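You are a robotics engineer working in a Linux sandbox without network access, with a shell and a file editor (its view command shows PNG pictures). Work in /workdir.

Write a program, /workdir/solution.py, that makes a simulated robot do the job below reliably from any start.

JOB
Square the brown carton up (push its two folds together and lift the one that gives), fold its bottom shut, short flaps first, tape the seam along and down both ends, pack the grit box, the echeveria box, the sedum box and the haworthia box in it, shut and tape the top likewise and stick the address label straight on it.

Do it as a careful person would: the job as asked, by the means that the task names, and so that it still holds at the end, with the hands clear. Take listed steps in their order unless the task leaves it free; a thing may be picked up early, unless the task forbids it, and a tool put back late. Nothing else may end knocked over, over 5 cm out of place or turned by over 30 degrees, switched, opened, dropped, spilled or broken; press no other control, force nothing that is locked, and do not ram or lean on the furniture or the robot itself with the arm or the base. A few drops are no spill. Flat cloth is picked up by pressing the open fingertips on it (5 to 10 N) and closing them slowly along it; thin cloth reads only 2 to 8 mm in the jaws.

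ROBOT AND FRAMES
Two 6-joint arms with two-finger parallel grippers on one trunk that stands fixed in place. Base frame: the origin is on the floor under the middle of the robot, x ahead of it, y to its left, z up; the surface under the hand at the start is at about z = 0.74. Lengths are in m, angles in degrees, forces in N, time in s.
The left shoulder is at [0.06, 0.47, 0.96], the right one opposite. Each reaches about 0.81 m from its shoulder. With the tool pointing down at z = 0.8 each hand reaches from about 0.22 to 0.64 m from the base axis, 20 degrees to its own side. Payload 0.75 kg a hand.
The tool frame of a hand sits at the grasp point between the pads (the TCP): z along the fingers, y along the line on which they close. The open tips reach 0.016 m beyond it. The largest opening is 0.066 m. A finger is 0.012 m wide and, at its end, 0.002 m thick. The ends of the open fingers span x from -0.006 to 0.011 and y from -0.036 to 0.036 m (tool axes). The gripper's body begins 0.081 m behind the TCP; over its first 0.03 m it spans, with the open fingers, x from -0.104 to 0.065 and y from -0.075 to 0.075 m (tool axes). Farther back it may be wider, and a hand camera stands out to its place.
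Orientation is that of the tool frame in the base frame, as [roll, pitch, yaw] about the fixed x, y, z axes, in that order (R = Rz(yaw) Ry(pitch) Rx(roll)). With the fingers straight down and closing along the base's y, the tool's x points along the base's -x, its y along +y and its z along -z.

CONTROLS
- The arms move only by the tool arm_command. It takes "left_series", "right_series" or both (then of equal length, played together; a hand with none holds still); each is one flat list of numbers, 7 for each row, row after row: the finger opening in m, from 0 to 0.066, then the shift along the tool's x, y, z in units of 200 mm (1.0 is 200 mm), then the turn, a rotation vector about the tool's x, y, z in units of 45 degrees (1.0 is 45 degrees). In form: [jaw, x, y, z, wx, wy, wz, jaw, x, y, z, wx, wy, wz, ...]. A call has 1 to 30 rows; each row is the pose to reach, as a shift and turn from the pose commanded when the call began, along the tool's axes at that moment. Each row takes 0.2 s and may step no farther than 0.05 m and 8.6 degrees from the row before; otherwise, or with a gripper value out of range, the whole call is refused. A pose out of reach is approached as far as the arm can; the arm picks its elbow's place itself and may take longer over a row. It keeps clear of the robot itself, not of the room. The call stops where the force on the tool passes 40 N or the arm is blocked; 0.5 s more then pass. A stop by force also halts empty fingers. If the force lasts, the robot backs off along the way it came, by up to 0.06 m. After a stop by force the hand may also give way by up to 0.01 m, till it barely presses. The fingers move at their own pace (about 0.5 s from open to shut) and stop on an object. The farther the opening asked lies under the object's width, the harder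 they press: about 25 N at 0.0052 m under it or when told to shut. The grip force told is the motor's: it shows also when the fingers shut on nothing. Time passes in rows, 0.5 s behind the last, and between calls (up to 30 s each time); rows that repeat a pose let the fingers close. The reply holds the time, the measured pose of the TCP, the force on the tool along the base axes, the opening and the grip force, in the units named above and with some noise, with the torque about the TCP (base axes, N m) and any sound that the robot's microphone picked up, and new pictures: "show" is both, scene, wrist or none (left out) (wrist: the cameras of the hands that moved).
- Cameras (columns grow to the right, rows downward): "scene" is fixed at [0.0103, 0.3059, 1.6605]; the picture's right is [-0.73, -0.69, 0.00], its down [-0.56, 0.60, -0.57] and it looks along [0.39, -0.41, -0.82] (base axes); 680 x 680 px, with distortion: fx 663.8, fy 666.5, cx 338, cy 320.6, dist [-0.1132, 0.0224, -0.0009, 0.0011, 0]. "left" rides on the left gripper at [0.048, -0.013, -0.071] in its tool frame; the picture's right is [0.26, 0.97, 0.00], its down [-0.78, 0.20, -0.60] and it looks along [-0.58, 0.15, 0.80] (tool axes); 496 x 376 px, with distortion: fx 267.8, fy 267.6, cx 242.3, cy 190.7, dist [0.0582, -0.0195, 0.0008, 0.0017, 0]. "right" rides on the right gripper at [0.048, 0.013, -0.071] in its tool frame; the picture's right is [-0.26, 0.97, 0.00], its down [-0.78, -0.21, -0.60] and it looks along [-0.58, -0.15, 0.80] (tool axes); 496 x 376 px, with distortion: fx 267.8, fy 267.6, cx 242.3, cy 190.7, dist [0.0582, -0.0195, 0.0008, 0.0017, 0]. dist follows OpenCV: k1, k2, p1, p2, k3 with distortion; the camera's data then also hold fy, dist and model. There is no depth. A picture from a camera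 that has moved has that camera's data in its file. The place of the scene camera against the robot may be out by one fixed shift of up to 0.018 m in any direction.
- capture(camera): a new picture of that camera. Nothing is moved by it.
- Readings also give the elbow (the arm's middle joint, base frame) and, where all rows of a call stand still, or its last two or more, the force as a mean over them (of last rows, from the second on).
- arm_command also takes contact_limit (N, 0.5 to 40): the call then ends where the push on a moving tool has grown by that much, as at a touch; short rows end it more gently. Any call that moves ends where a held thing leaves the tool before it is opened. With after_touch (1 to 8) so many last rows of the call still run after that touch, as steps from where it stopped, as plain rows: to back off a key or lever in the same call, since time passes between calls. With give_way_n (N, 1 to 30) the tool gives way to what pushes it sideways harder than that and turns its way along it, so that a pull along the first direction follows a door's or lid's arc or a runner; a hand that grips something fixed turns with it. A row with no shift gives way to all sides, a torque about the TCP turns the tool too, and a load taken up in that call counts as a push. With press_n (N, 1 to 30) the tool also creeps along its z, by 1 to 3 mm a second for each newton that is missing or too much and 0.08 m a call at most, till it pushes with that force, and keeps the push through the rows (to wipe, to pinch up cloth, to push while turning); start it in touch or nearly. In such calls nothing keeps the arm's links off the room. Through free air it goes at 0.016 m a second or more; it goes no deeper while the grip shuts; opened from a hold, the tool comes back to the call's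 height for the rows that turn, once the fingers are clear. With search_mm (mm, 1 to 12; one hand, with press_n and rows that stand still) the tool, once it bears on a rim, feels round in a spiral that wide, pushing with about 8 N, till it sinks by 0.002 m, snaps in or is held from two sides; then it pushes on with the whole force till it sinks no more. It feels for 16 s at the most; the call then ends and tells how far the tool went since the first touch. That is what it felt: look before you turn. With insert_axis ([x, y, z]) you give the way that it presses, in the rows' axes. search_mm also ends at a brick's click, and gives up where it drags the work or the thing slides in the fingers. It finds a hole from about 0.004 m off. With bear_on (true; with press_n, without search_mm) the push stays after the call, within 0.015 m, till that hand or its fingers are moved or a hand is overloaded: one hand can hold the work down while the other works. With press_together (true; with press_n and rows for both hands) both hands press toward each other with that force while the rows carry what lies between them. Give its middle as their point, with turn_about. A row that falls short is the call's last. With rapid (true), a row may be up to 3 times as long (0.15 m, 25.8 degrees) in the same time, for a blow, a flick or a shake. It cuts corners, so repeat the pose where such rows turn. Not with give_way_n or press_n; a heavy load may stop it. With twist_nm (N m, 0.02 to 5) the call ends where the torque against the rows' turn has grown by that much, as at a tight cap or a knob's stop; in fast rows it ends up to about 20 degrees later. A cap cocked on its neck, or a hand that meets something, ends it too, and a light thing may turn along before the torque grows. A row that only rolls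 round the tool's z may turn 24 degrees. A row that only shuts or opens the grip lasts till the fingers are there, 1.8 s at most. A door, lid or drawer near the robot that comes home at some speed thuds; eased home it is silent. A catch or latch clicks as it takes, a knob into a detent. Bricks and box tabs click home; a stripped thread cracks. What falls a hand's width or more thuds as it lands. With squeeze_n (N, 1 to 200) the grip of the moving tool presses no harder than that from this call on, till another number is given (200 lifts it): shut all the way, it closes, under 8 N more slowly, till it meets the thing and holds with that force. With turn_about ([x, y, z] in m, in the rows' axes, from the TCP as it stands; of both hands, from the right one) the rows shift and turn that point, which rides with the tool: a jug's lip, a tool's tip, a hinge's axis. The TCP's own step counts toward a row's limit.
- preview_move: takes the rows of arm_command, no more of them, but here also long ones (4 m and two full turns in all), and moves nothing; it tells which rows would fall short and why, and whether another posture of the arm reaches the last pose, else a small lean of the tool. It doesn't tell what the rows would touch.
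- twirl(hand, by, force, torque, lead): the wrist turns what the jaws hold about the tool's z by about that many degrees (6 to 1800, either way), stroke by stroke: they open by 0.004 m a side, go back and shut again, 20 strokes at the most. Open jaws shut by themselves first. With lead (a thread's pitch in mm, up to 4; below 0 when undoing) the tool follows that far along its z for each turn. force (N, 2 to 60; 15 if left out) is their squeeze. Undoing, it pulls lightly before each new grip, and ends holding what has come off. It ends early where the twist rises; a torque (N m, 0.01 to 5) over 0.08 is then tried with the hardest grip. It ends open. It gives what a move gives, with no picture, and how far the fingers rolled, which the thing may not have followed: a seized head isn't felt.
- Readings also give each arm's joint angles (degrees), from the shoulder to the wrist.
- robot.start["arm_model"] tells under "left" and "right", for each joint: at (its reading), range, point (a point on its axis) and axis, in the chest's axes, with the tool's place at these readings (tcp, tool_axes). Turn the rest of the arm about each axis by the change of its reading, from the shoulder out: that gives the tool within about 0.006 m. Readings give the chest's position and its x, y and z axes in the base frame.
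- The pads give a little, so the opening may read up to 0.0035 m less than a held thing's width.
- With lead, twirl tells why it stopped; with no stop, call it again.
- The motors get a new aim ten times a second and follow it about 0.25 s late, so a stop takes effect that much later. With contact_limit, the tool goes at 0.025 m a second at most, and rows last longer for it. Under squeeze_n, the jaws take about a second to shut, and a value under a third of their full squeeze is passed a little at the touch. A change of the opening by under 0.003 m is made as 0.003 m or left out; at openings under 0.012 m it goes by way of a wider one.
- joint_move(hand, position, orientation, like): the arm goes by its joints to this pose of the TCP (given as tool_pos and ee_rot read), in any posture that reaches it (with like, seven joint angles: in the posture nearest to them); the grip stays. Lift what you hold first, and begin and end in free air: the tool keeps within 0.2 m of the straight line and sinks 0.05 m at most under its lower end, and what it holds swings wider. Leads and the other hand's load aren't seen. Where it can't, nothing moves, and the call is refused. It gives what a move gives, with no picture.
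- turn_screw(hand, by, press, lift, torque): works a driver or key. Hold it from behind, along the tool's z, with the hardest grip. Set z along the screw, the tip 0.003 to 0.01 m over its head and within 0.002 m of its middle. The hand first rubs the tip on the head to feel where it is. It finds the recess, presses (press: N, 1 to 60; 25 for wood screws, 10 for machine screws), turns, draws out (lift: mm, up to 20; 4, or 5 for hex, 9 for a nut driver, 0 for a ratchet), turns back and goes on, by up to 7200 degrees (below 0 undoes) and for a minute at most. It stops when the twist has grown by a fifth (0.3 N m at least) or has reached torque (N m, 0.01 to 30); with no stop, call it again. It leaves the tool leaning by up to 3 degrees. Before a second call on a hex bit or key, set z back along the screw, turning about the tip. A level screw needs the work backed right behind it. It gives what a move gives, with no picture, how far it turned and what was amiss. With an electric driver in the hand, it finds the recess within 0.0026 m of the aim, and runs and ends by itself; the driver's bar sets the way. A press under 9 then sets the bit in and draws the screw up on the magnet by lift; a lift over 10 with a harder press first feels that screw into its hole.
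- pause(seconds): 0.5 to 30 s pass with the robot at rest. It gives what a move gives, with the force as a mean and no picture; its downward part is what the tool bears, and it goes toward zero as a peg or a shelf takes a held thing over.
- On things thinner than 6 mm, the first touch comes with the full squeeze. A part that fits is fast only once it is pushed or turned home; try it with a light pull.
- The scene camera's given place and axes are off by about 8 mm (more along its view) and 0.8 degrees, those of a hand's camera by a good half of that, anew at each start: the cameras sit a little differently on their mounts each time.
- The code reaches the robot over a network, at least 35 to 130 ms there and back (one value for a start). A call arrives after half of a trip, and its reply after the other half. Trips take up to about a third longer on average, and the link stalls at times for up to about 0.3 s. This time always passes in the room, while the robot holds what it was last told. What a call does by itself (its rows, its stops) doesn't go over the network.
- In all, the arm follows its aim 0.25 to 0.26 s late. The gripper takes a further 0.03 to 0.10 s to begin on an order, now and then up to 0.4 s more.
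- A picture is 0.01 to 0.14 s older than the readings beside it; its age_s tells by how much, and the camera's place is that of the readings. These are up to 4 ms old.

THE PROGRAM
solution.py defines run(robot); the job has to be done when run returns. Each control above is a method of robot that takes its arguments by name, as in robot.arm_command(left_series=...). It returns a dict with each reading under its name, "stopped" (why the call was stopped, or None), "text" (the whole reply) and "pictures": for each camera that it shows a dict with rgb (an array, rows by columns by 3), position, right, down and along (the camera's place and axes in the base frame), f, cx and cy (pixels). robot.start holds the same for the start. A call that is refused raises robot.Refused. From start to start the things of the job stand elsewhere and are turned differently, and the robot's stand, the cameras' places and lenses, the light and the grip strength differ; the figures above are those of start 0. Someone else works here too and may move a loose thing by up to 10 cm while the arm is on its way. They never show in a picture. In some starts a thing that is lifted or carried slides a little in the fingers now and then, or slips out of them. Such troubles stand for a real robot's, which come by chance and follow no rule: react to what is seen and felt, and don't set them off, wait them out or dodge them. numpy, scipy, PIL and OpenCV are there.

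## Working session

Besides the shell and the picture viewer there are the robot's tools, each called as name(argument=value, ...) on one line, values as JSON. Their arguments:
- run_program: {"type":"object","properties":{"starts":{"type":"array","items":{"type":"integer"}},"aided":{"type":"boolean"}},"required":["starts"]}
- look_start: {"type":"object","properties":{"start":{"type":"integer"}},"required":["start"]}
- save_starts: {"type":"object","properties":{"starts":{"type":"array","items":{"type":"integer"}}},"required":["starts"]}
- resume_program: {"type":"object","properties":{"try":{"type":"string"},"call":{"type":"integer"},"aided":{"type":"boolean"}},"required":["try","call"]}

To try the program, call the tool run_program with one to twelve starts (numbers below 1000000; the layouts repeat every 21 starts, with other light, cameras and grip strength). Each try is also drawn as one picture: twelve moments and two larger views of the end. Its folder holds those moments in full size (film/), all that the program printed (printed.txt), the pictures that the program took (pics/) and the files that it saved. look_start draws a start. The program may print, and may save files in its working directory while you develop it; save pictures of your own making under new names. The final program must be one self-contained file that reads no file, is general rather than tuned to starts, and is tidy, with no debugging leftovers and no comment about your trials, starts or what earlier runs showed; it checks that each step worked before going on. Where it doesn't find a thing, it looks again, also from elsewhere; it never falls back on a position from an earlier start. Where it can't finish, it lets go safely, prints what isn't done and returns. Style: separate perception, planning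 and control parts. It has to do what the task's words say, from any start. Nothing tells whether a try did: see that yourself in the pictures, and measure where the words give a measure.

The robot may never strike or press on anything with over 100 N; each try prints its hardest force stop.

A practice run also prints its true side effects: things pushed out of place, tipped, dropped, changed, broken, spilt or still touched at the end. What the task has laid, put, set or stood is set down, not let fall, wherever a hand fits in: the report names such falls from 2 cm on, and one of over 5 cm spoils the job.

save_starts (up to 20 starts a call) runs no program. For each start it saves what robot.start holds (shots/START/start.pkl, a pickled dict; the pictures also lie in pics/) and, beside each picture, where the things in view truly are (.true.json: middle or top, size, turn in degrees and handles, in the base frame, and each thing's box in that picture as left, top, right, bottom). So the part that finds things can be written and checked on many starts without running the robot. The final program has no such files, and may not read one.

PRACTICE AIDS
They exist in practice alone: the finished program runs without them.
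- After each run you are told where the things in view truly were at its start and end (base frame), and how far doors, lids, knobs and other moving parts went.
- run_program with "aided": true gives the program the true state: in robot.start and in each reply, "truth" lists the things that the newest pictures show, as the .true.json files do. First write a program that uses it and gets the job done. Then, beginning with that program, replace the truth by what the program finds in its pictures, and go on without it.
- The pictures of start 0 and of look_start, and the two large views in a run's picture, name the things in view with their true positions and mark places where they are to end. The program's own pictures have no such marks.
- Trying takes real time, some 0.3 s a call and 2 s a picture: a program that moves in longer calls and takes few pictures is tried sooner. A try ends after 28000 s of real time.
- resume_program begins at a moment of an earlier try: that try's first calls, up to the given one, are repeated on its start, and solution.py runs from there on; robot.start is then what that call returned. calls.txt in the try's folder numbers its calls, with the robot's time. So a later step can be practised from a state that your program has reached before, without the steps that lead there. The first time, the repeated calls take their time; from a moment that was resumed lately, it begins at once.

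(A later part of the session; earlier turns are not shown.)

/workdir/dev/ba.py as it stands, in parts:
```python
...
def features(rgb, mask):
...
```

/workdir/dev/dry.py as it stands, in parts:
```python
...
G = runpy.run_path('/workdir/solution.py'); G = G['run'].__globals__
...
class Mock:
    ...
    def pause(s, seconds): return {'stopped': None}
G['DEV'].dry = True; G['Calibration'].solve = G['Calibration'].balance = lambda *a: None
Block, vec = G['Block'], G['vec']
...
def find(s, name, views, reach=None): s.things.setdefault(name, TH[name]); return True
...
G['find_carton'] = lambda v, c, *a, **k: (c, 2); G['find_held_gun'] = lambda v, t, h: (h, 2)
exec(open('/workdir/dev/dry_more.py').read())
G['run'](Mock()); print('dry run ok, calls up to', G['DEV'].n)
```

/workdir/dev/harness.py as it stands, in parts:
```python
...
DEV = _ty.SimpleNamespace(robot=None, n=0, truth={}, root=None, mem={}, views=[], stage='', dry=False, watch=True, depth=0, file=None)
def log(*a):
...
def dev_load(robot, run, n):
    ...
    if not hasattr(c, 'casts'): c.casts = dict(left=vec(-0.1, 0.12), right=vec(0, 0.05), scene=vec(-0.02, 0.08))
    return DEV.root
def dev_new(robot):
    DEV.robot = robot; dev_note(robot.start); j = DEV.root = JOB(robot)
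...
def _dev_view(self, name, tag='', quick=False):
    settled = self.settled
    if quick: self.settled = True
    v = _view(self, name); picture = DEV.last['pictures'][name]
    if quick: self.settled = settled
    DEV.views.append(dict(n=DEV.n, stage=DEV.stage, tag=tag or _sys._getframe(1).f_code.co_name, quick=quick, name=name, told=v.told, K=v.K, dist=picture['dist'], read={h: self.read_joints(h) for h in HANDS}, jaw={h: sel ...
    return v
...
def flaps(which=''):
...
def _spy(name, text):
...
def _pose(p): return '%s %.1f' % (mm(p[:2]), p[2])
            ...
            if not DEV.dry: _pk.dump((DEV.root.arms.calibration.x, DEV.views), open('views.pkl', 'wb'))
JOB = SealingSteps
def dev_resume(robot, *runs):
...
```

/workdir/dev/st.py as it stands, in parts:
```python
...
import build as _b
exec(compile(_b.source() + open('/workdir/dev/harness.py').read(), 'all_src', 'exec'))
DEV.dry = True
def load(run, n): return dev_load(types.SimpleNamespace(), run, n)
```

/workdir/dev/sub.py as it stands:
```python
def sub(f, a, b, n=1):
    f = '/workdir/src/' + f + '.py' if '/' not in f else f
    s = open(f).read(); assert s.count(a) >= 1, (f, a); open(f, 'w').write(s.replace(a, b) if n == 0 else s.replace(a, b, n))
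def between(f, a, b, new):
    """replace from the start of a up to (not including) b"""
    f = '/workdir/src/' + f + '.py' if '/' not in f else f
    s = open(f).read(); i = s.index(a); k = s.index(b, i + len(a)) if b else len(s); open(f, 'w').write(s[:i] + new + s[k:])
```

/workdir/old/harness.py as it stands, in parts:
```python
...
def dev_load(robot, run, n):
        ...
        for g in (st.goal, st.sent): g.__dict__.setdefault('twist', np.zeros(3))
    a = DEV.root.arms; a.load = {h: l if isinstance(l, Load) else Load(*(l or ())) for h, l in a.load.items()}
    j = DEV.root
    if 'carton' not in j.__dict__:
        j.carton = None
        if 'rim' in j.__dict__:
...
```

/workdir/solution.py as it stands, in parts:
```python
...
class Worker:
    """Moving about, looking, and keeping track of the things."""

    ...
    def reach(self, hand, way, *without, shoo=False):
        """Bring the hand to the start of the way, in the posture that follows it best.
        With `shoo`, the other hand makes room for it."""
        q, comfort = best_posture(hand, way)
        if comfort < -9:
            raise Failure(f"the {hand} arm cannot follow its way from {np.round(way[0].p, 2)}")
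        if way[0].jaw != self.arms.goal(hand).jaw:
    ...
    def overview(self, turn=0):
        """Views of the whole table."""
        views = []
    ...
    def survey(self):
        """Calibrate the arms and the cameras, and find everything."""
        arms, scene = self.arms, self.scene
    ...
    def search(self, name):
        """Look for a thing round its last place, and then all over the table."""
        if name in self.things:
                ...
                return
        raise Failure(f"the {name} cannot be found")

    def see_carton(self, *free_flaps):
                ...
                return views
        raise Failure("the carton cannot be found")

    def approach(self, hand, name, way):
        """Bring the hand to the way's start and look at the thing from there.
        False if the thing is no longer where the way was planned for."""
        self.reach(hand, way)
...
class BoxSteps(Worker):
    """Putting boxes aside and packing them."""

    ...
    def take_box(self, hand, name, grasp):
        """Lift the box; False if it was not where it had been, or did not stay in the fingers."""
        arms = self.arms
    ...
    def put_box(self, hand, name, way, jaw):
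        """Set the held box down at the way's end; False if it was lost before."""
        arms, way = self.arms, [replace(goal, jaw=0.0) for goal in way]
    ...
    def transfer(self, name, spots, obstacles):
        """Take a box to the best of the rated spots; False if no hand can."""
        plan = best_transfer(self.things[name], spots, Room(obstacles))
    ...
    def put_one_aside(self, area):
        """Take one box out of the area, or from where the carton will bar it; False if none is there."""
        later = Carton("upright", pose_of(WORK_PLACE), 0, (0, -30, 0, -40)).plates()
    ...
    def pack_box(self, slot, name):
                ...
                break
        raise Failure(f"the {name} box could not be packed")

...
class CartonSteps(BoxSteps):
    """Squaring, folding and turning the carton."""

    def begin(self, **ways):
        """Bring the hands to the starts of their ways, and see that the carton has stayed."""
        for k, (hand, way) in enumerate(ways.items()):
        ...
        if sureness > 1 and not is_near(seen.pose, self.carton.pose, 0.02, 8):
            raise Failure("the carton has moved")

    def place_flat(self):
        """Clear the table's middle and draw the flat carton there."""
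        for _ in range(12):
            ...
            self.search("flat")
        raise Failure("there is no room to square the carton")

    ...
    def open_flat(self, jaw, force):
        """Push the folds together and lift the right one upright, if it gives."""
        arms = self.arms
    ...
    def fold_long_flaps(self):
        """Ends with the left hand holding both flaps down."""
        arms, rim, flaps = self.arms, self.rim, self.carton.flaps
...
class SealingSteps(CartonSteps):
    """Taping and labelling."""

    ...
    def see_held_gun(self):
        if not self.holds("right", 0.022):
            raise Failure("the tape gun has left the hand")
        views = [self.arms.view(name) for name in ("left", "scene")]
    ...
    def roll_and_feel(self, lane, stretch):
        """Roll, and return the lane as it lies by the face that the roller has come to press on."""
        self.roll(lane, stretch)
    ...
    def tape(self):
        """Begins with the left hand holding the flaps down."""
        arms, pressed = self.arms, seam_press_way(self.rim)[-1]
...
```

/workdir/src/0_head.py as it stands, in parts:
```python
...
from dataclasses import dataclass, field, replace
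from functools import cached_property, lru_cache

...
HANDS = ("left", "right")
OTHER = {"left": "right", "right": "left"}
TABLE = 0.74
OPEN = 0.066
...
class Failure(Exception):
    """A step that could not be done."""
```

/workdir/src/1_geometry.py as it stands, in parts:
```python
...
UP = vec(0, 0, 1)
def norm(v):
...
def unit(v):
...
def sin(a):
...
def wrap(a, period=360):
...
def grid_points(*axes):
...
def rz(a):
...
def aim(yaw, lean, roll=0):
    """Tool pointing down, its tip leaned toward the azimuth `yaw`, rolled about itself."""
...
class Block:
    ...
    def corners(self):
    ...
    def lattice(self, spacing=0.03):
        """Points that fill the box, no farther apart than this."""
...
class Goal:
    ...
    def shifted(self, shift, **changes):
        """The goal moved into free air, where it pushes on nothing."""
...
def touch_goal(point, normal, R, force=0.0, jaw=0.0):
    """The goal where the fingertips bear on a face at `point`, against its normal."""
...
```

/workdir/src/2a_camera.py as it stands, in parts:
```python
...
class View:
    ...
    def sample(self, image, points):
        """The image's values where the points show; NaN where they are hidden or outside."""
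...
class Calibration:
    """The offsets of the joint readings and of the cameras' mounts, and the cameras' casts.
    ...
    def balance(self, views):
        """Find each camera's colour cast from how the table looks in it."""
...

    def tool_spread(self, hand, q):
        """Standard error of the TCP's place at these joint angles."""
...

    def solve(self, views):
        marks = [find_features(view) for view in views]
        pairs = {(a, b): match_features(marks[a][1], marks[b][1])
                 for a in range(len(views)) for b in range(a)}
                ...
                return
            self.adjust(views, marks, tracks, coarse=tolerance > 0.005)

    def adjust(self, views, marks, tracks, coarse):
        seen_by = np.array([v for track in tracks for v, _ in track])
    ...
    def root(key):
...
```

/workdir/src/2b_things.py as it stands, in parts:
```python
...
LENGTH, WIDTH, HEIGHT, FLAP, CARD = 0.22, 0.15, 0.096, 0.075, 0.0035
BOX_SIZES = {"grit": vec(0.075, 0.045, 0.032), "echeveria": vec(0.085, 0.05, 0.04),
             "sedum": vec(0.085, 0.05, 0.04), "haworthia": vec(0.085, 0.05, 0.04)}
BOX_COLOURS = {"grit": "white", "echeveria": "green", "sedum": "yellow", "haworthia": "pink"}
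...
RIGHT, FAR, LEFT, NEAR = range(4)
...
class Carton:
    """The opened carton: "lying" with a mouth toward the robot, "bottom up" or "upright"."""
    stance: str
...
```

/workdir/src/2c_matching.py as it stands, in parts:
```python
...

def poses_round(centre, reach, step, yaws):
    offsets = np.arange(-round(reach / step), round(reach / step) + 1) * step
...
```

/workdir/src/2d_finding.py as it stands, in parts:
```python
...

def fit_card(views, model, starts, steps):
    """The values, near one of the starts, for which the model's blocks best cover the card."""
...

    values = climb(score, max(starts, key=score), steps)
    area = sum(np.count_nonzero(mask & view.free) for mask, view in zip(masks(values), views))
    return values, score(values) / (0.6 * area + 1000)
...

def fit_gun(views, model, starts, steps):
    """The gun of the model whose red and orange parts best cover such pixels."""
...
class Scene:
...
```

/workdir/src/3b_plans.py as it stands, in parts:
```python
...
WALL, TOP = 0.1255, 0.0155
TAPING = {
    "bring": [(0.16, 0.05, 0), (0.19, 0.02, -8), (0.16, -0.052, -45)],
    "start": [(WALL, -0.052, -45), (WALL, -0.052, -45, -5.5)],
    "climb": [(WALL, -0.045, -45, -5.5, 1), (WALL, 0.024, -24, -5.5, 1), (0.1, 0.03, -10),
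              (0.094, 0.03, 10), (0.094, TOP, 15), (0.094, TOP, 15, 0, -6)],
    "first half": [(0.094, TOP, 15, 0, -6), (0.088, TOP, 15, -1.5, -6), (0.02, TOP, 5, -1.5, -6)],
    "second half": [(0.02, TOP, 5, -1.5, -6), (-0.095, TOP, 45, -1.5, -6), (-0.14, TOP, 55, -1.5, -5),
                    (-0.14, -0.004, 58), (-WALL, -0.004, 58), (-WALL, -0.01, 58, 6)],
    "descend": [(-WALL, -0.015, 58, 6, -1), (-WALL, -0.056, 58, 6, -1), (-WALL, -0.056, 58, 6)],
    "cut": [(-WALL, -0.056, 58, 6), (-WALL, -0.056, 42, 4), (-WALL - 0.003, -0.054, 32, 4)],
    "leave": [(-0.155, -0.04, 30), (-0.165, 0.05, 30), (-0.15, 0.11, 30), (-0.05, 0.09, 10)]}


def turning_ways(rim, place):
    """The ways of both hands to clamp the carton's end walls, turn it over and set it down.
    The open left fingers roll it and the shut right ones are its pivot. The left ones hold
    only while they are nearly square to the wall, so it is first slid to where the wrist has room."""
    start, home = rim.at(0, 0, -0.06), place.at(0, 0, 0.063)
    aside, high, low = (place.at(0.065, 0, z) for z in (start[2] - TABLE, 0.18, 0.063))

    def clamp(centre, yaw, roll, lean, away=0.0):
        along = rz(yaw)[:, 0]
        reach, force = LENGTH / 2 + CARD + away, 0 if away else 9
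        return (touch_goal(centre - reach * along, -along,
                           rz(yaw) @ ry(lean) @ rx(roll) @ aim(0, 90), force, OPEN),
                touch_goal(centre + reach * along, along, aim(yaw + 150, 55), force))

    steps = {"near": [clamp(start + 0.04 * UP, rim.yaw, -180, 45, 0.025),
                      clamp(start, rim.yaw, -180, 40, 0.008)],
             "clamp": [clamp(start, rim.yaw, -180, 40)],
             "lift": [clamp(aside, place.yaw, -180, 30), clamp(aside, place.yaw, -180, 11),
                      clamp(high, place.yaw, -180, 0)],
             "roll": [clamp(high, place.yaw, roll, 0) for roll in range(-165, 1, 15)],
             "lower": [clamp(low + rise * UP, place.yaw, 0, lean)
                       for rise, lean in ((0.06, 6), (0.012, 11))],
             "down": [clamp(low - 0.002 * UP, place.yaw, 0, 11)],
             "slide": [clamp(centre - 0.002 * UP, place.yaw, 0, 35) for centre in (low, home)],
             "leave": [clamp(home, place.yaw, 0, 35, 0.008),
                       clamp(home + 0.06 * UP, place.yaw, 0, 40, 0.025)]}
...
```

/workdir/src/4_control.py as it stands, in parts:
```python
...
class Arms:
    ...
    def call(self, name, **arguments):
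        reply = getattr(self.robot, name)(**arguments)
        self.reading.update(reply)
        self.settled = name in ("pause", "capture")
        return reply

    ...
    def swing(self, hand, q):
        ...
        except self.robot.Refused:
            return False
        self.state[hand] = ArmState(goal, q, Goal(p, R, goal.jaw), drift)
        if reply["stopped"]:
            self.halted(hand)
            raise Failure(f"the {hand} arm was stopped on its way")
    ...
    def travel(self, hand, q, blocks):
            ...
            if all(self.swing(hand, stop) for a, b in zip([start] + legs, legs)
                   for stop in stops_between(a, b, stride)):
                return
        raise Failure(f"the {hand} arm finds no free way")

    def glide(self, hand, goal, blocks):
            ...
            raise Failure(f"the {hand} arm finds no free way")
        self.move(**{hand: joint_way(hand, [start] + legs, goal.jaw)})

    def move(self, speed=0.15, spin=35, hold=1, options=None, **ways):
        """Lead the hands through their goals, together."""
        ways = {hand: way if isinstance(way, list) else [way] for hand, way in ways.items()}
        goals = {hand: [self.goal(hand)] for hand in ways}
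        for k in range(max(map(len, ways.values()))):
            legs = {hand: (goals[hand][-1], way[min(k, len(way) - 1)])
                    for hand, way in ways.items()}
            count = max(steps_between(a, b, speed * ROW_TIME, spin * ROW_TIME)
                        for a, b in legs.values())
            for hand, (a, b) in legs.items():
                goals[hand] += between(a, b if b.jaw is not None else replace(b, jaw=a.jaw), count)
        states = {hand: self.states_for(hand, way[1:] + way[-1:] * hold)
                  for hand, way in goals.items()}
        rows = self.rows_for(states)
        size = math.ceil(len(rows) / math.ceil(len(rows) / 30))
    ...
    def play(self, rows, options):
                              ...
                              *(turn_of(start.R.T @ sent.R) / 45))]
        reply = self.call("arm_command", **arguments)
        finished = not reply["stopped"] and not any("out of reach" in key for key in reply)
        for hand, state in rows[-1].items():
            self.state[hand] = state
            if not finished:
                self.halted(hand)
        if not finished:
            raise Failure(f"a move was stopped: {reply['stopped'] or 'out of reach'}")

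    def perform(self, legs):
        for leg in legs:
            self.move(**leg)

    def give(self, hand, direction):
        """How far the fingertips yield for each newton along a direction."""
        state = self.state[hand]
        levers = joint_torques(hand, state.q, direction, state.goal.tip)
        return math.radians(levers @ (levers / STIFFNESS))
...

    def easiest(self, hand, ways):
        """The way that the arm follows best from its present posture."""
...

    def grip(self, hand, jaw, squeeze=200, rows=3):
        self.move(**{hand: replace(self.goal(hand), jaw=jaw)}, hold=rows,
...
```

View /workdir/tmp/m.png

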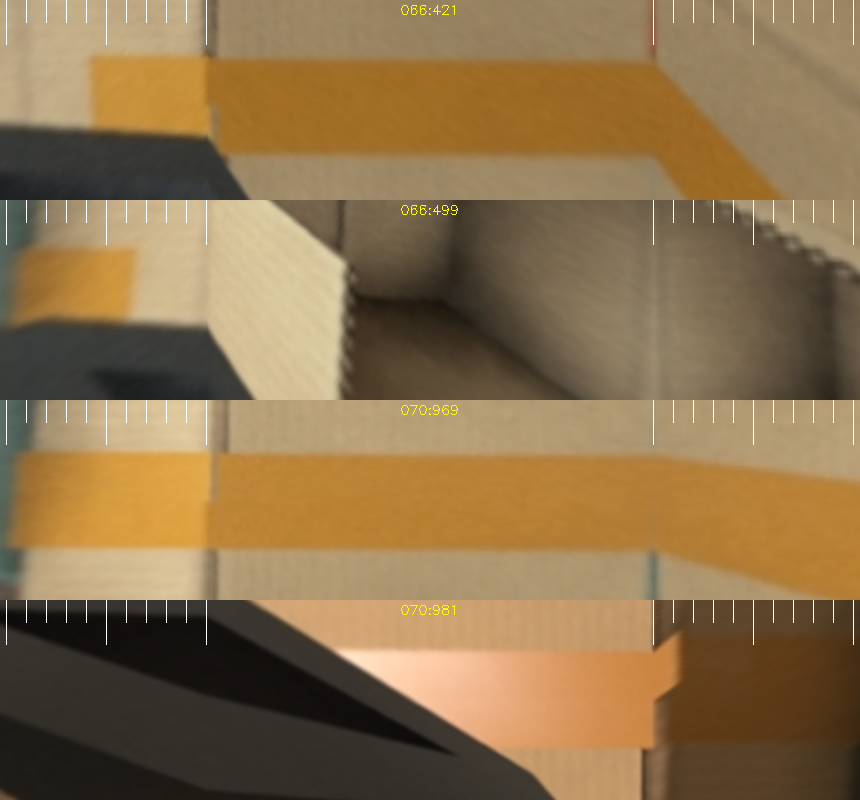

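```bash
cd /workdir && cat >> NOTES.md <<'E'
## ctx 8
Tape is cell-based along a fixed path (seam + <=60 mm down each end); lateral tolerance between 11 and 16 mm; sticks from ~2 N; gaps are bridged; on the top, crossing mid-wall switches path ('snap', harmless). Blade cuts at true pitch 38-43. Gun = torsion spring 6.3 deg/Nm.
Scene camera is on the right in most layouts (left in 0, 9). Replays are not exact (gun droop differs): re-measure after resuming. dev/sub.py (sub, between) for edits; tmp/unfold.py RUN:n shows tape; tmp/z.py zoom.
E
./py - <<'E'
from sub import *
between('2d_finding', 'def fit_card(', 'def fit_gun(', '''class CardCover:
    """How well a set of blocks covers the card, bare or taped, that some views show."""

    def __init__(self, views):
        self.views = views
        self.evidence = [
            np.nan_to_num(1.3 * np.maximum(likeness(view, "card"), 0.5 * likeness(view, "orange"))
                          - 0.7 * likeness(view, "table") - 0.3) for view in views]

    def masks(self, blocks):
        solids = [block.corners() for block in blocks]
        return [silhouette(view, solids) for view in self.views]

    def score(self, blocks):
        return sum(map(total, self.evidence, self.masks(blocks)))

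    def sureness(self, blocks):
        area = sum(np.count_nonzero(mask & view.free)
                   for mask, view in zip(self.masks(blocks), self.views))
        return self.score(blocks) / (0.55 * area + 1000)


def find_flat(views, poses):
    inside = grid_points(np.linspace(-0.17, 0.17, 5), np.linspace(-0.11, 0.11, 4), [FLAT[2]])
    starts = leading(poses, colour_share(views, "card", poses, inside), 20)[0]
    cover = CardCover(facing(views, vec(*starts[0][:2], TABLE)))
    x, y, yaw = best_of(lambda pose: cover.score([standing_at(pose, FLAT)]), starts, (0.008, 0.008, 3))
    flat = standing_at((x, y, wrap(yaw + 80, 180) - 80), FLAT)
    return flat, cover.sureness([flat])


def find_carton(views, carton, rigid=False):
    """The opened carton, within a hand's width of where it is thought to be.
    Its flaps are taken to stand as they are thought to, unless the views speak against it."""
    def shaped(values):
        return replace(carton, pose=values[:3], skew=values[3], flaps=tuple(np.minimum(values[4:], 90)))

    def score(values):
        return cover.score(shaped(values).plates()) - 6 * np.abs(values[4:] - carton.flaps).sum()

    cover, shape = CardCover(views), np.r_[carton.skew, carton.flaps]
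    centred = replace(carton, pose=np.zeros(3)).plates()
    inside = np.vstack([plate.lattice(0.12) for plate in centred]) * vec(0.9, 0.9, 1) - TABLE * UP
    poses = poses_round(carton.pose, 0.12, 0.015, carton.pose[2] + np.arange(-30, 31, 10))
    poses = [carton.pose, *leading(poses, colour_share(views, "card", poses, inside), 20)[0]]
    values = np.r_[best_of(lambda pose: score(np.r_[pose, shape]), poses, (0.006, 0.006, 3)), shape]
    if not rigid:
        for k in range(4, 8):
            values = max((np.r_[values[:k], angle, values[k + 1:]]
                          for angle in (values[k], *range(-60, 91, 15))), key=score)
        values = climb(score, values, (0.006, 0.006, 3, 4, 8, 8, 8, 8))
    return shaped(values), cover.sureness(shaped(values).plates())


def tape_share(views, rim, end=0, depths=(0.012, 0.02, 0.028, 0.036)):
    """The share of the seam, or of these depths on an end wall, that shows tape in some view:
    a band that is less blue than the card beside it. None if too little of it shows."""
    across = (-0.052, -0.042, -0.008, 0, 0.008, 0.042, 0.052)
    spots = (grid_points([end * (LENGTH + CARD) / 2], across, -vec(*depths)) if end else
             grid_points(np.linspace(-0.095, 0.095, 12), across, [CARD]))
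    spots = rim.centre + spots[np.argsort(spots[:, 1], kind="stable")].reshape(7, -1, 3) @ rim.R.T
    normal, steps = rim.way(end, 0, not end), np.full(spots.shape[1], math.nan)
    for view in views:
        if unit(view.p - spots[3, 0]) @ normal > 0.2:
            blue = view.sample(view.colours, spots)[..., 1]
            steps = np.fmax(steps, np.fmax(blue[:2].mean(0), blue[5:].mean(0)) - blue[2:5].mean(0))
    shown = steps[np.isfinite(steps)]
    return float(np.mean(shown > 0.17)) if 2 * len(shown) >= len(steps) else None


def box_share(views, name, place):
    """How much of a box's top shows in its colour, in the view that shows it best."""
    top = place.at(0, 0, place.size[2] / 2) + grid_points(
        np.linspace(-0.03, 0.03, 7), np.linspace(-0.016, 0.016, 5), [0]) @ place.R.T
    return max(np.nan_to_num(view.sample(np.maximum(likeness(view, BOX_COLOURS[name]),
                                                    likeness(view, "white")), top)).mean()
               for view in views)


''')
sub('2d_finding', 'values = climb(score, max(starts, key=score), steps)\n    area = sum(np.count_nonzero(sum(', 'values = best_of(score, starts, steps)\n    area = sum(np.count_nonzero(sum(')
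sub('2c_matching', 'def poses_round(', '''def best_of(score, starts, steps):
    return climb(score, max(starts, key=score), steps)


def poses_round(''')
between('2a_camera', '    def tool_spread(', '    def solve(', '')
between('3b_plans', 'TAPING = {', 'def turning_ways(', '''TAPING = {
    "bring": [(0.16, 0.05, 0), (0.19, 0.02, -8), (0.16, -0.05, -45)],
    "start": [(WALL, -0.05, -45), (WALL, -0.047, -45, -5)],
    "climb": [(WALL, -0.04, -45, -5, 1), (WALL, 0, -40, -5, 1), (WALL, 0.024, -24, -4, 1),
              (0.102, 0.028, -10), (0.1, 0.028, 10), (0.1, TOP, 15), (0.098, TOP, 15, 0, -6)],
    "first half": [(0.098, TOP, 15, 0, -6), (0.09, TOP, 15, -1.5, -6), (0.02, TOP, 5, -1.5, -6)],
    "second half": [(0.02, TOP, 5, -1.5, -6), (-0.095, TOP, 45, -1.5, -6), (-0.14, TOP, 55, -1.5, -4),
                    (-0.14, -0.002, 58), (-WALL, -0.002, 58), (-WALL, -0.008, 58, 5)],
    "descend": [(-WALL, -0.013, 58, 5, -1), (-WALL, -0.052, 58, 5, -1), (-WALL, -0.052, 58, 5)],
    "cut": [(-WALL, -0.052, 58, 5), (-WALL, -0.052, 40, 4), (-WALL - 0.003, -0.05, 30, 4)],
    "cut deeper": [(-WALL - 0.003, -0.05, 30, 4), (-WALL - 0.008, -0.052, 18, 5)],
    "leave": [(-0.16, -0.04, 30), (-0.165, 0.05, 30), (-0.15, 0.11, 30), (-0.05, 0.09, 10)]}


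def shifting_way(hand, pose, place, room):
    """The shut fingers on an end wall, sliding the carton to its place against the other hand."""
    def way(twist, lean, roll):
        def at(pose, away=0.0):
            carton = standing_at(pose, vec(LENGTH, WIDTH, HEIGHT))
            return touch_goal(carton.at(END[hand] * (LENGTH / 2 + CARD + away), 0, 0.005),
                              carton.way(END[hand], 0, 0),
                              aim(carton.yaw + 90 + 90 * END[hand] + twist, lean, roll), 0 if away else 6)

        return [at(pose, 0.03).shifted(0.05 * UP), at(pose, 0.012), at(pose), at(place),
                at(place, 0.012), at(place, 0.03).shifted(0.05 * UP)]

    return max((way(*how) for how in itertools.product((0, -30, 30), (55, 45), (0, 180))),
               key=lambda way: merit(hand, way, room))


def end_viewpoint(rim, room):
    """A pose from which the right hand sees the right end wall; None if there is none."""
    goals = (viewpoint(rim.at(LENGTH / 2, 0, -0.03), rim.yaw + turn, dip, distance, 24)
             for dip in (40, 52) for turn in (145, 130) for distance in (0.3, 0.24))
    return next((goal for goal in goals if merit("right", [goal], room) >= 1), None)


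''')
# control
sub('4_control', '''        self.settled = True
        self.state = {}''', '''        self.settled = True
        self.heard = ""
        self.trail = []         # the goals that each hand has had since it was last in free air
        self.state = {}''')
sub('4_control', '''        self.reading.update(reply)
''', '''        self.reading.update(reply)
        self.heard += reply.get("heard") or ""
''')
sub('4_control', '''                   for stop in stops_between(a, b, stride)):
                return
''', '''                   for stop in stops_between(a, b, stride)):
                self.end_trail(hand)
                return
''')
sub('4_control', '''        self.move(**{hand: joint_way(hand, [start] + legs, goal.jaw)})
''', '''        self.move(**{hand: joint_way(hand, [start] + legs, goal.jaw)})
        self.end_trail(hand)

    def end_trail(self, hand):
        self.trail = [{h: goal for h, goal in row.items() if h != hand}
                      for row in self.trail if set(row) != {hand}]

    def retrace(self):
        """Lead the hands back the way they came."""
        try:
            for hands, rows in itertools.groupby(self.trail[::-1], key=tuple):
                ways = zip(*(row.values() for row in rows))
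                self.move(**dict(zip(hands, map(list, ways))), speed=0.1)
        finally:
            self.trail = []
''')
between('4_control', '''        reply = self.call("arm_command", **arguments)''', '    def perform(', '''        try:
            reply = self.call("arm_command", **arguments)
        except self.robot.Refused as refusal:
            raise Failure(f"a move was refused: {refusal}") from refusal
        stop = reply["stopped"] or next((key for key in reply if "out of reach" in key), None)
        goals = [{hand: state.goal for hand, state in row.items()} for row in [self.state] + rows]
        goals[0] = {hand: goals[0][hand] for hand in rows[0]}
        self.state.update(rows[-1])
        if stop:
            misses = [sum(norm(goal.p - self.pose(hand).p) for hand, goal in row.items()) for row in goals]
            self.trail += goals[:1 + np.argmin(misses)]
            for hand in rows[0]:
                self.halted(hand)
            raise Failure(f"a move was stopped: {stop}")
        self.trail += goals[:-1]

''')
between('4_control', '    def easiest(self, hand', '    def grip(', '')
E
cat > src/5_job.py <<'E'
# ----------------------------------------------------------------------------
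# The job
# ----------------------------------------------------------------------------

def check(condition, trouble):
    if not condition:
        raise Failure(trouble)


class Worker:
    """Moving about, looking, and keeping track of the things."""

    def __init__(self, robot):
        self.arms = Arms(robot, Calibration())
        self.scene = Scene()

    @property
    def things(self):
        return self.scene.things

    @property
    def carton(self):
        return self.scene.carton

    @property
    def rim(self):
        return self.scene.carton.rim

    def set_flaps(self, angles):
        self.scene.carton = self.carton.with_flaps(angles)

    def blocks(self, *without):
        unknown = [] if self.scene.table else [Block(vec(0.5, 0, 0.78), np.eye(3), vec(0.6, 1.6, 0.08))]
        return BACKDROP + unknown + self.scene.blocks(*without)

    def room(self, hand):
        return Room(self.blocks(), self.arms.spheres(OTHER[hand]))

    def idle(self, hands=HANDS):
        """Those of the hands that neither hold nor press on anything."""
        return [hand for hand in hands
                if not self.arms.load[hand].weight and not self.arms.goal(hand).push.any()]

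    def reach(self, hand, way, *without, shoo=False):
        """Bring the hand to the start of the way, in the posture that follows it best.
        With `shoo`, the other hand makes room for it."""
        q, comfort = best_posture(hand, way)
        check(comfort > -9, f"the {hand} arm cannot follow its way from {np.round(way[0].p, 2)}")
        if way[0].jaw != self.arms.goal(hand).jaw:
            self.arms.grip(hand, way[0].jaw, rows=1)
        other = self.arms.spheres(OTHER[hand])
        if shoo and Room([], other).gap(*self.arms.spheres(hand, q), table=False) < 0.02:
            self.park(OTHER[hand])
        self.arms.travel(hand, q, self.blocks(*without))

    def park(self, *hands):
        for hand in self.idle(hands or HANDS):
            if np.abs(self.arms.state[hand].q - PARKED[hand]).max() > 5:
                self.arms.travel(hand, PARKED[hand], self.blocks())

    def view_from(self, hand, goal):
        """The hand's view from a pose, in a list that is empty where there is no such pose."""
        if goal is None:
            return []
        self.reach(hand, [goal], shoo=True)
        return [self.arms.view(hand)]

    def look_at(self, target, aside=0):
        """Views of a place from the idle hands and from the scene camera."""
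        views = []
        for hand in self.idle():
            room = Room(self.blocks()) if self.idle([OTHER[hand]]) else self.room(hand)
            views += self.view_from(hand, best_viewpoint(hand, target, aside, room))
        return views + [self.arms.view("scene")]

    def overview(self, turn=0):
        """Views of the whole table."""
        views = []
        for hand, x, y, azimuth, dip, distance in OVERVIEWS:
            self.park(OTHER[hand])
            goal = viewpoint(vec(x, y, TABLE), azimuth + turn, dip, distance)
            if self.idle([hand]) and merit(hand, [goal], self.room(hand)) > 0:
                views += self.view_from(hand, goal)
        self.park()
        return views + [self.arms.view("scene")]

    def survey(self):
        """Calibrate the arms and the cameras, and find everything."""
        arms, scene = self.arms, self.scene
        self.park()
        views = [arms.view("scene")]
        for hand in HANDS:
            for q in SURVEY[hand]:
                arms.travel(hand, vec(*q), self.blocks())
                views.append(arms.view(hand))
            self.park(hand)
        check(arms.calibration.solve(views), "the pictures share too few features to calibrate by")
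        arms.calibration.balance(views)
        for hand in HANDS:
            arms.rest_here(hand)
        views += self.overview()
        scene.table = find_table(views)
        for name in ("flat", "gun", "label", *reversed(BOX_SIZES)):
            if not scene.find(name, views):
                self.search(name)

    def search(self, name):
        """Look for a thing round its last place, and then all over the table."""
        if name in self.things:
            views = self.look_at(self.things[name].centre)
            if self.scene.find(name, self.scene.uncluttered(views), 0.13):
                return
        for turn in (0, 25, -25):
            if self.scene.find(name, self.scene.uncluttered(self.overview(turn))):
                return
        raise Failure(f"the {name} cannot be found")

    def see_carton(self, *others):
        """Find the carton as it is thought to be, or in one of the other states."""
        for aside in (0, 30, -30):
            views = self.look_at(vec(*self.carton.pose[:2], TABLE + 0.1), aside)
            carton, sureness = max((find_carton(views, carton) for carton in (self.carton, *others)),
                                   key=lambda found: CardCover(views).score(found[0].plates()))
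            if sureness > 1:
                self.scene.carton = carton
                self.scene.update(views)
                return views
        raise Failure("the carton cannot be found")

    def approach(self, hand, name, way):
        """Bring the hand to the way's start and look at the thing from there.
        False if the thing is no longer where the way was planned for."""
        self.reach(hand, way)
        planned, views = self.things[name], self.scene.uncluttered([self.arms.view(hand)])
        seen, sureness = self.scene.refit(name, views)
        if sureness > 1 and is_near(pose_of(seen), pose_of(planned), 0.012, 10):
            self.things[name] = seen
            return True
        self.search(name)
        if not is_near(pose_of(self.things[name]), pose_of(planned), 0.008, 6):
            return False
        self.park(OTHER[hand])
        self.reach(hand, way)
        return True

    def holds(self, hand, width):
        return width - 0.006 < self.arms.opening(hand) < min(width + 0.012, OPEN - 0.004)

    def let_go(self, hand, *way, jaw=OPEN):
        self.arms.grip(hand, jaw)
        self.arms.load[hand] = Load()
        self.arms.end_trail(hand)
        self.arms.move(**{hand: [replace(goal, jaw=jaw) for goal in way]}, speed=0.1)
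        self.arms.end_trail(hand)


class BoxSteps(Worker):
    """Putting boxes aside and packing them."""
    held_box = None         # the hand, the name and the grasp

    def boxes(self):
        return [name for name in BOX_SIZES if name in self.things]

    def take_box(self, hand, name, grasp):
        """Lift the box; False if it was not where it had been, or did not stay in the fingers."""
        arms = self.arms
        self.park(OTHER[hand])
        if not self.approach(hand, name, grasp.way(self.things[name])):
            return False
        box = self.things[name]
        way = grasp.way(box)
        arms.move(**{hand: way}, speed=0.08)
        if arms.grip(hand, 0.0, BOX_SQUEEZE, 6) > box.size[1] - 0.008:
            held = grasp.held(box.size)
            arms.load[hand] = Load(1.2, held.centre, outline=held.lattice())
            self.held_box = hand, name, grasp
            arms.end_trail(hand)
            arms.move(**{hand: replace(way[0], jaw=0.0)}, speed=0.08)
            arms.end_trail(hand)
            if self.holds(hand, box.size[1]):
                return True
        self.held_box = None
        self.let_go(hand, way[0])
        self.search(name)
        return False

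    def put_box(self, way, jaw=OPEN):
        """Set the held box down at the way's end; False if it was lost before."""
        hand, name, _ = self.held_box
        arms, way, width = self.arms, [replace(goal, jaw=0.0) for goal in way], self.things[name].size[1]
        self.reach(hand, way, name)
        if self.holds(hand, width):
            arms.move(**{hand: way[:-1]}, speed=0.1)
            arms.move(**{hand: way[-1].shifted(-0.002 * UP)}, speed=0.05)
            check(arms.lag(hand)[2] > -0.015, f"the {name} box does not go down to its place")
        else:
            way = way[:1] * 2
        held, self.held_box = self.holds(hand, width), None
        self.let_go(hand, *way[-2::-1], jaw=jaw)
        return held

    def put_box_back(self):
        if self.held_box:
            _, name, grasp = self.held_box
            self.put_box(grasp.settled().way(self.things[name]))

    def transfer(self, name, spots, obstacles):
        """Take a box to the best of the rated spots; False if no hand can."""
        plan = best_transfer(self.things[name], spots, Room(obstacles))
        if plan is not None and self.take_box(plan[0], name, plan[1]):
            if self.put_box(plan[1].settled().way(plan[2])):
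                self.things[name] = plan[2]
            else:
                self.search(name)
        return plan is not None

    def put_one_aside(self, area):
        """Take one box out of the area, or from where the carton will bar it; False if none is there."""
        later = Carton("upright", pose_of(WORK_PLACE), 0, SPREAD_FLAPS).plates()
        for name in self.boxes():
            box, others = self.things[name], self.blocks(name, "flat", "carton")
            if (clash(area, [box], 0.005)
                    or not any(rated_grasps(hand, box, MOVING_GRASPS, Room(others + later))
                               for hand in HANDS)):
                for barred in (self.blocks(name, "flat") + area + later, self.blocks(name) + [box]):
                    if self.transfer(name, spare_spots(box, self.scene.table, Room(barred)),
                                     self.blocks(name)):
                        return True
        return False

    def clear(self, area):
        for _ in range(6):
            if not clash(area, [self.things[name] for name in self.boxes()], 0.005):
                return
            self.put_one_aside(area)
        raise Failure("a box stays in the way")

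    def pack(self, name):
        for _ in range(6):
            box, others = self.things[name], self.blocks(name)
            grasps = rated_grasps("right", box, PACKING_GRASPS, Room(others))
            if not grasps:
                check(self.transfer(name, handover_spots(box.size, self.scene.table, Room(others)), others)
                      or self.transfer(name, spare_spots(box, self.scene.table, Room(others)), others),
                      f"no hand can take the {name} box")
            elif self.take_box("right", name, grasps[0][1]):
                held = grasps[0][1].held(box.size)
                way = packing_way(self.rim, list(BOX_SIZES).index(name), held)
                self.put_box(way, box.size[1] + 0.008)
                if self.is_packed(name, way[-1].p + way[-1].R @ held.centre):
                    del self.things[name]
                    return
                self.search(name)
        raise Failure(f"the {name} box could not be packed")

    def is_packed(self, name, centre):
        place = standing_at((*centre[:2], self.rim.yaw), self.things[name].size)
        if box_share([self.arms.view("right")], name, place) > 0.3:
            return True
        above = viewpoint(self.rim.at(0, 0, -0.05), self.rim.yaw + 90, 82, 0.28, 24)
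        return box_share(self.view_from("right", above), name, place) > 0.2


class CartonSteps(BoxSteps):
    """Squaring, folding and turning the carton."""

    def begin(self, **ways):
        """Bring the hands to the starts of their ways, and see that the carton has stayed."""
        for k, (hand, way) in enumerate(ways.items()):
            self.reach(hand, way, shoo=k == 0)
        seen, sureness = find_carton([self.arms.view(name) for name in (*ways, "scene")],
                                     self.carton, rigid=True)
        check(sureness < 1 or is_near(seen.pose, self.carton.pose, 0.02, 8), "the carton has moved")

    def place_flat(self):
        """Clear the table's middle and draw the flat carton there."""
        for _ in range(12):
            flat = self.things["flat"]
            place = squaring_place(flat, gun_blocks(self.things["gun"]) + [feeder_of(self.things["label"])],
                                   [self.things[name] for name in self.boxes()])
            if place is None:
                break
            if self.put_one_aside([squaring_lane(place), *slide_track(flat, place), *WORK_AREA]):
                continue
            if place is flat:
                return
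            legs = sliding_legs(flat, place)
            self.park("left")
            self.reach("right", goals_of(legs, "right"))
            if self.flat_has_stayed():
                self.arms.perform(legs)
                self.things["flat"] = place
            self.search("flat")
        raise Failure("there is no room to square the carton")

    def flat_has_stayed(self):
        seen, sureness = self.scene.refit("flat", [self.arms.view(name) for name in (*HANDS, "scene")])
        return sureness < 1 or is_near(pose_of(seen), pose_of(self.things["flat"]), 0.012, 5)

    def open_flat(self, jaw, force):
        """Push the folds together and lift the right one upright, if it gives."""
        arms = self.arms
        self.place_flat()
        base = lower_wall(self.things["flat"])
        legs = pushing_legs(base, jaw)
        self.reach("left", goals_of(legs, "left"), shoo=True)
        self.reach("right", goals_of(legs, "right") + overbending_way(base, 20, 140))
        if not self.flat_has_stayed():
            self.search("flat")
            return
        arms.perform(legs)
        tips = [(arms.pose(hand).tip - base.centre) @ base.R for hand in HANDS]
        base = replace(base, centre=base.at((tips[0][0] + tips[1][0] - WIDTH) / 2, 0, 0))
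        span = norm(tips[1] - tips[0])
        if span > FLAT[0] - 0.008:
            arms.move(**lifting_leg(base, jaw, (5, 6, 6.5, 7, 12, 20, 28), force))
        shortening = span - norm(arms.pose("right").tip - arms.pose("left").tip)
        if 0.006 < shortening < 0.035:
            arms.move(**lifting_leg(base, jaw, (34, 40, 48, 55, 60, 70, 78, 84, 90)))
            del self.things["flat"]
            self.scene.carton = Carton("lying", pose_of(base))
        else:
            arms.move(left=fold_stop(base, 0, jaw), right=fold_pusher(base, 0.27, 0.012, 0), speed=0.03)
            arms.move(right=[fold_pusher(base, 0.285, z, 0) for z in (0.012, 0.09)], speed=0.06)
        arms.move(left=[fold_stop(base, 0, jaw).shifted(base.way(-back, 0, rise))
                        for back, rise in ((0.012, 0.002), (0.02, 0.015), (0.1, 0.12))], speed=0.08)
        self.park("left")
        if self.carton is None:
            self.search("flat")
        else:
            self.overbend(base, 100, 140)

    def overbend(self, base, start, most):
        arms, way = self.arms, overbending_way(base, start, most)
        arms.move(right=way, speed=0.03)
        arms.pause(12)
        off = fold_lifter(base, min(start, 85)).shifted(0.01 * UP)
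        arms.move(right=way[-2::-1] + [off, off.shifted(base.way(0.04, 0, 0.05))], speed=0.04)
        arms.end_trail("right")
        self.see_carton()

    def square(self):
        for jaw, force in ((0.0037, 15), (0.003, 20), (0.0045, 20), (0.0037, 22)):
            if self.carton is None:
                self.open_flat(jaw, force)
        check(self.carton, "the flat carton does not open")
        if self.carton.skew > 6:
            base = Block(vec(*self.carton.pose[:2], TABLE), rz(self.carton.pose[2]), np.zeros(3))
            base = replace(base, centre=base.at(-WIDTH / 2 * sin(self.carton.skew), 0, 0))
            start = 85 - self.carton.skew
            beside = fold_lifter(base, start).shifted(base.way(0.04, 0, 0.05))
            self.begin(right=[beside] + overbending_way(base, start, 146))
            self.overbend(base, start, 146)
        check(abs(self.carton.skew) < 10, "the carton is not square")

    def stand(self):
        if self.carton.stance != "lying":
            return
        self.clear(WORK_AREA)
        arms, lying = self.arms, self.carton
        enter, carry, leave = standing_ways(self.rim, WORK_PLACE)
        self.park("left")
        self.begin(right=enter + carry + leave)
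        arms.move(right=enter[1:], speed=0.08)
        check(arms.grip("right", 0.0) > 0.001, "the fingers have missed the carton's wall")
        arms.move(right=carry[:-1], speed=0.08, spin=25)
        arms.move(right=carry[-1], speed=0.03)
        self.scene.carton = Carton("bottom up", pose_of(WORK_PLACE), lying.skew)
        self.let_go("right", *leave, jaw=0.03)
        self.see_carton(lying)
        check(self.carton.stance != "lying", "the carton does not stand")

    def centre_carton(self):
        """Slide the standing carton back to the work place, if it has left that."""
        place = pose_of(WORK_PLACE)
        if is_near(self.carton.pose, place, 0.022, 8):
            return
        self.clear(WORK_AREA)
        ways = {hand: shifting_way(hand, self.carton.pose, place, Room(self.blocks("carton")))
                for hand in HANDS}
        self.begin(**ways)
        self.arms.move(**ways, speed=0.04, spin=15)
        self.scene.carton = replace(self.carton, pose=place)
        self.see_carton()
        check(is_near(self.carton.pose, place, 0.025, 10), "the carton is not at the work place")

    def fold_short_flaps(self):
        if max(self.carton.flaps[FAR], self.carton.flaps[NEAR]) > 30:
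            return
        self.centre_carton()
        arms, most = self.arms, 126 if self.carton.stance == "upright" else 135
        ways = {hand: short_flap_way(self.rim, hand, most) for hand in HANDS}
        self.begin(**ways)
        arms.move(**{hand: ways[hand][1] for hand in HANDS})
        arms.move(**{hand: ways[hand][2:-3] for hand in HANDS}, speed=0.06)
        arms.pause(10)
        arms.move(**{hand: ways[hand][-3:] for hand in HANDS}, speed=0.06)
        self.set_flaps({RIGHT: 75, LEFT: 75})
        self.see_carton()
        check(min(self.carton.flaps[RIGHT], self.carton.flaps[LEFT]) > 50, "a short flap still stands up")

    def fold_far_flap(self):
        """Ends with the left hand holding that flap over the short ones."""
        arms, rim, start = self.arms, self.rim, self.carton.flaps[FAR]
        enter = [flap_pinch(rim, start, 0.05, back) for back in (0.07, 0)]
        fold = [flap_pinch(rim, angle, 0.0) for angle in np.linspace(start, 39, 5)]
        further = [flap_pinch(rim, angle, 0.0) for angle in (52, 65)]
        wedge = wedge_way(rim)[:3 if max(start, self.carton.flaps[NEAR]) < 30 else 1]
        self.begin(left=enter + fold + further, right=wedge)
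        arms.move(left=enter, speed=0.06)
        arms.move(right=wedge, speed=0.06)
        check(arms.grip("left", 0.0) > 0.001, "the fingers have missed the far flap")
        arms.move(left=fold, speed=0.04, spin=20)
        arms.move(right=wedge[::-1], speed=0.08)
        arms.move(left=further, speed=0.04, spin=20)
        self.set_flaps({FAR: 65})

    def fold_near_flap(self):
        """Ends with the right hand holding that flap down, and the left one free."""
        arms, rim, pinch = self.arms, self.rim, self.arms.goal("left")
        near = near_flap_way(rim, self.carton.flaps[NEAR])
        self.reach("right", near)
        arms.move(right=near[1])
        arms.move(right=near[2:-1], left=[against(pinch, goal) for goal in near[2:-1]], speed=0.05)
        arms.move(left=flap_pinch(rim, 42, 0.0), spin=20)
        self.let_go("left", flap_pinch(rim, 42, 0.02, 0.07), jaw=0.02)
        self.set_flaps({FAR: 40, NEAR: 90})
        return near[-1]

    def fold_long_flaps(self):
        """Ends with the left hand holding both flaps down."""
        arms, away = self.arms, None
        self.centre_carton()
        if min(self.carton.flaps[FAR], self.carton.flaps[NEAR]) < 30:
            self.fold_far_flap()
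            away = self.fold_near_flap()
        press = seam_press_way(self.rim)
        self.reach("left", press + steady_way(self.rim), shoo=True)
        arms.move(left=press, speed=0.08)
        if away:
            arms.move(right=away)
        self.set_flaps(dict.fromkeys(range(4), 90))
        views = self.look_at(self.rim.at(0, 0, -0.03)) + [arms.view("left")]
        seen, sureness = find_carton(views, self.carton)
        check(arms.lag("left")[2] > -0.012 and min(seen.flaps) > 60, "the flaps do not lie flat")
        if sureness > 1:
            self.scene.carton = replace(self.carton, pose=seen.pose)

    def turn_over(self):
        if self.carton.stance != "bottom up":
            return
        self.centre_carton()
        self.clear(WORK_AREA)
        ways, before = turning_ways(self.rim, WORK_PLACE), self.carton
        self.begin(**{hand: [goal for way in ways.values() for goal in way[hand]] for hand in HANDS})
        for name, way in ways.items():
            self.arms.move(**way, speed=0.025 if name in ("clamp", "down") else 0.07, spin=30)
        self.scene.carton = Carton("upright", pose_of(WORK_PLACE))
        views = self.see_carton()
        if tape_share(views, self.rim, -1, np.linspace(0.065, 0.085, 4)) == 0:
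            self.scene.carton = replace(before, pose=self.carton.pose)
            raise Failure("the carton has not turned over")

    def spread_flaps(self):
        self.centre_carton()
        arms, ways = self.arms, {hand: spreading_way(self.rim, hand) for hand in HANDS}
        self.begin(**ways)
        arms.move(**{hand: ways[hand][1] for hand in HANDS}, speed=0.08)
        arms.lead(6, **{hand: ways[hand][2:-2] for hand in HANDS})
        arms.pause(5)
        arms.move(**{hand: ways[hand][-2:] for hand in HANDS}, speed=0.06)
        self.scene.carton = replace(self.carton, flaps=SPREAD_FLAPS)
        self.see_carton()
        check(self.carton.flaps[FAR] < -8 and self.carton.flaps[NEAR] < -25, "a long flap still stands up")


class SealingSteps(CartonSteps):
    """Taping and labelling."""
    held_gun = None         # in the tool's axes
    gun_home = None

    def take_gun(self):
        arms = self.arms
        for _ in range(4):
            if self.approach("right", "gun", gun_lift(gun_grip(self.things["gun"]))[::-1]):
                up = gun_lift(gun_grip(self.things["gun"]))
                arms.move(right=up[::-1], speed=0.08)
                arms.grip("right", 0.0, rows=5)
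                if self.holds("right", 0.022):
                    break
                self.let_go("right", *up[1:], jaw=0.045)
                self.search("gun")
        else:
            raise Failure("the fingers do not get hold of the tape gun")
        self.gun_home = self.gun_home or self.things["gun"]
        self.hold_gun(gripped_gun())
        arms.end_trail("right")
        arms.move(right=[replace(goal, jaw=0.0) for goal in up], speed=0.04)

    def hold_gun(self, held):
        self.held_gun = held
        outline = np.vstack([block.lattice(0.07) for block in gun_blocks(held)])
        self.arms.load["right"] = Load(GUN_WEIGHT, held.at(*GUN_CENTRE), held.at(*ROLLER), outline)

    def check_gun(self):
        if not self.holds("right", 0.022):
            self.held_gun, self.arms.load["right"] = None, Load()
            raise Failure("the tape gun has left the hand")

    def see_held_gun(self):
        """Hold the gun up beside the carton and see how it sits in the fingers."""
        self.check_gun()
        self.arms.glide("right", gun_goal(self.held_gun, self.rim, *TAPING["bring"][0]), self.blocks("gun"))
        self.check_gun()
        views = [self.arms.view(name) for name in ("left", "scene")]
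        held, sureness = find_held_gun(views, self.arms.pose("right"), gripped_gun())
        if sureness > 1:
            self.hold_gun(held)

    def roll(self, lane, stretch, speed=0.04):
        self.arms.move(right=gun_way(self.held_gun, lane, *TAPING[stretch]), speed=speed, spin=20)
        self.check_gun()

    def roll_and_feel(self, lane, stretch):
        """Roll, and return the lane as it lies by the face that the roller has come to press on."""
        self.roll(lane, stretch)
        goal, moved = self.arms.goal("right"), 0.0
        along = unit(goal.push)
        for _ in range(3):
            step = np.clip(moved - self.arms.lag("right") @ along, -0.015, 0.02) - moved
            if abs(step) < 0.002:
                break
            moved += step
            self.arms.move(right=replace(goal, p=goal.p + moved * along), speed=0.03)
        return replace(lane, centre=lane.centre + moved * along)

    def put_gun_back(self):
        if self.held_gun is None:
            return
        self.see_held_gun()
        arms, up = self.arms, gun_lift(carrying(self.held_gun, self.gun_home))
        arms.glide("right", up[-1], self.blocks("gun"))
        arms.move(right=up[:0:-1], speed=0.08)
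        arms.move(right=up[0], speed=0.02)
        self.check_gun()
        self.things["gun"], self.gun_home, self.held_gun = self.gun_home, None, None
        self.let_go("right", *up[1:], jaw=0.045)

    def roll_tape(self):
        """Begins with the left hand holding the flaps down."""
        arms, rim = self.arms, self.rim
        pressed, steady = arms.goal("left"), steady_way(rim)
        self.roll(rim, "bring", 0.12)
        lane = self.roll_and_feel(rim, "start")
        lane = self.roll_and_feel(lane, "climb")
        self.roll(lane, "first half")
        arms.move(left=[pressed.shifted(0.02 * UP), pressed.shifted(rim.way(-0.02, 0.06, 0.03), jaw=0.0)]
                  + steady, speed=0.08)
        lane = self.roll_and_feel(lane, "second half")
        self.roll(lane, "descend")
        arms.heard = ""
        self.roll(lane, "cut")
        if "snap" not in arms.heard:
            self.roll(lane, "cut deeper")
        self.roll(lane, "leave", 0.1)
        arms.move(left=steady[::-1], speed=0.08)
        arms.trail.clear()

    def seal(self):
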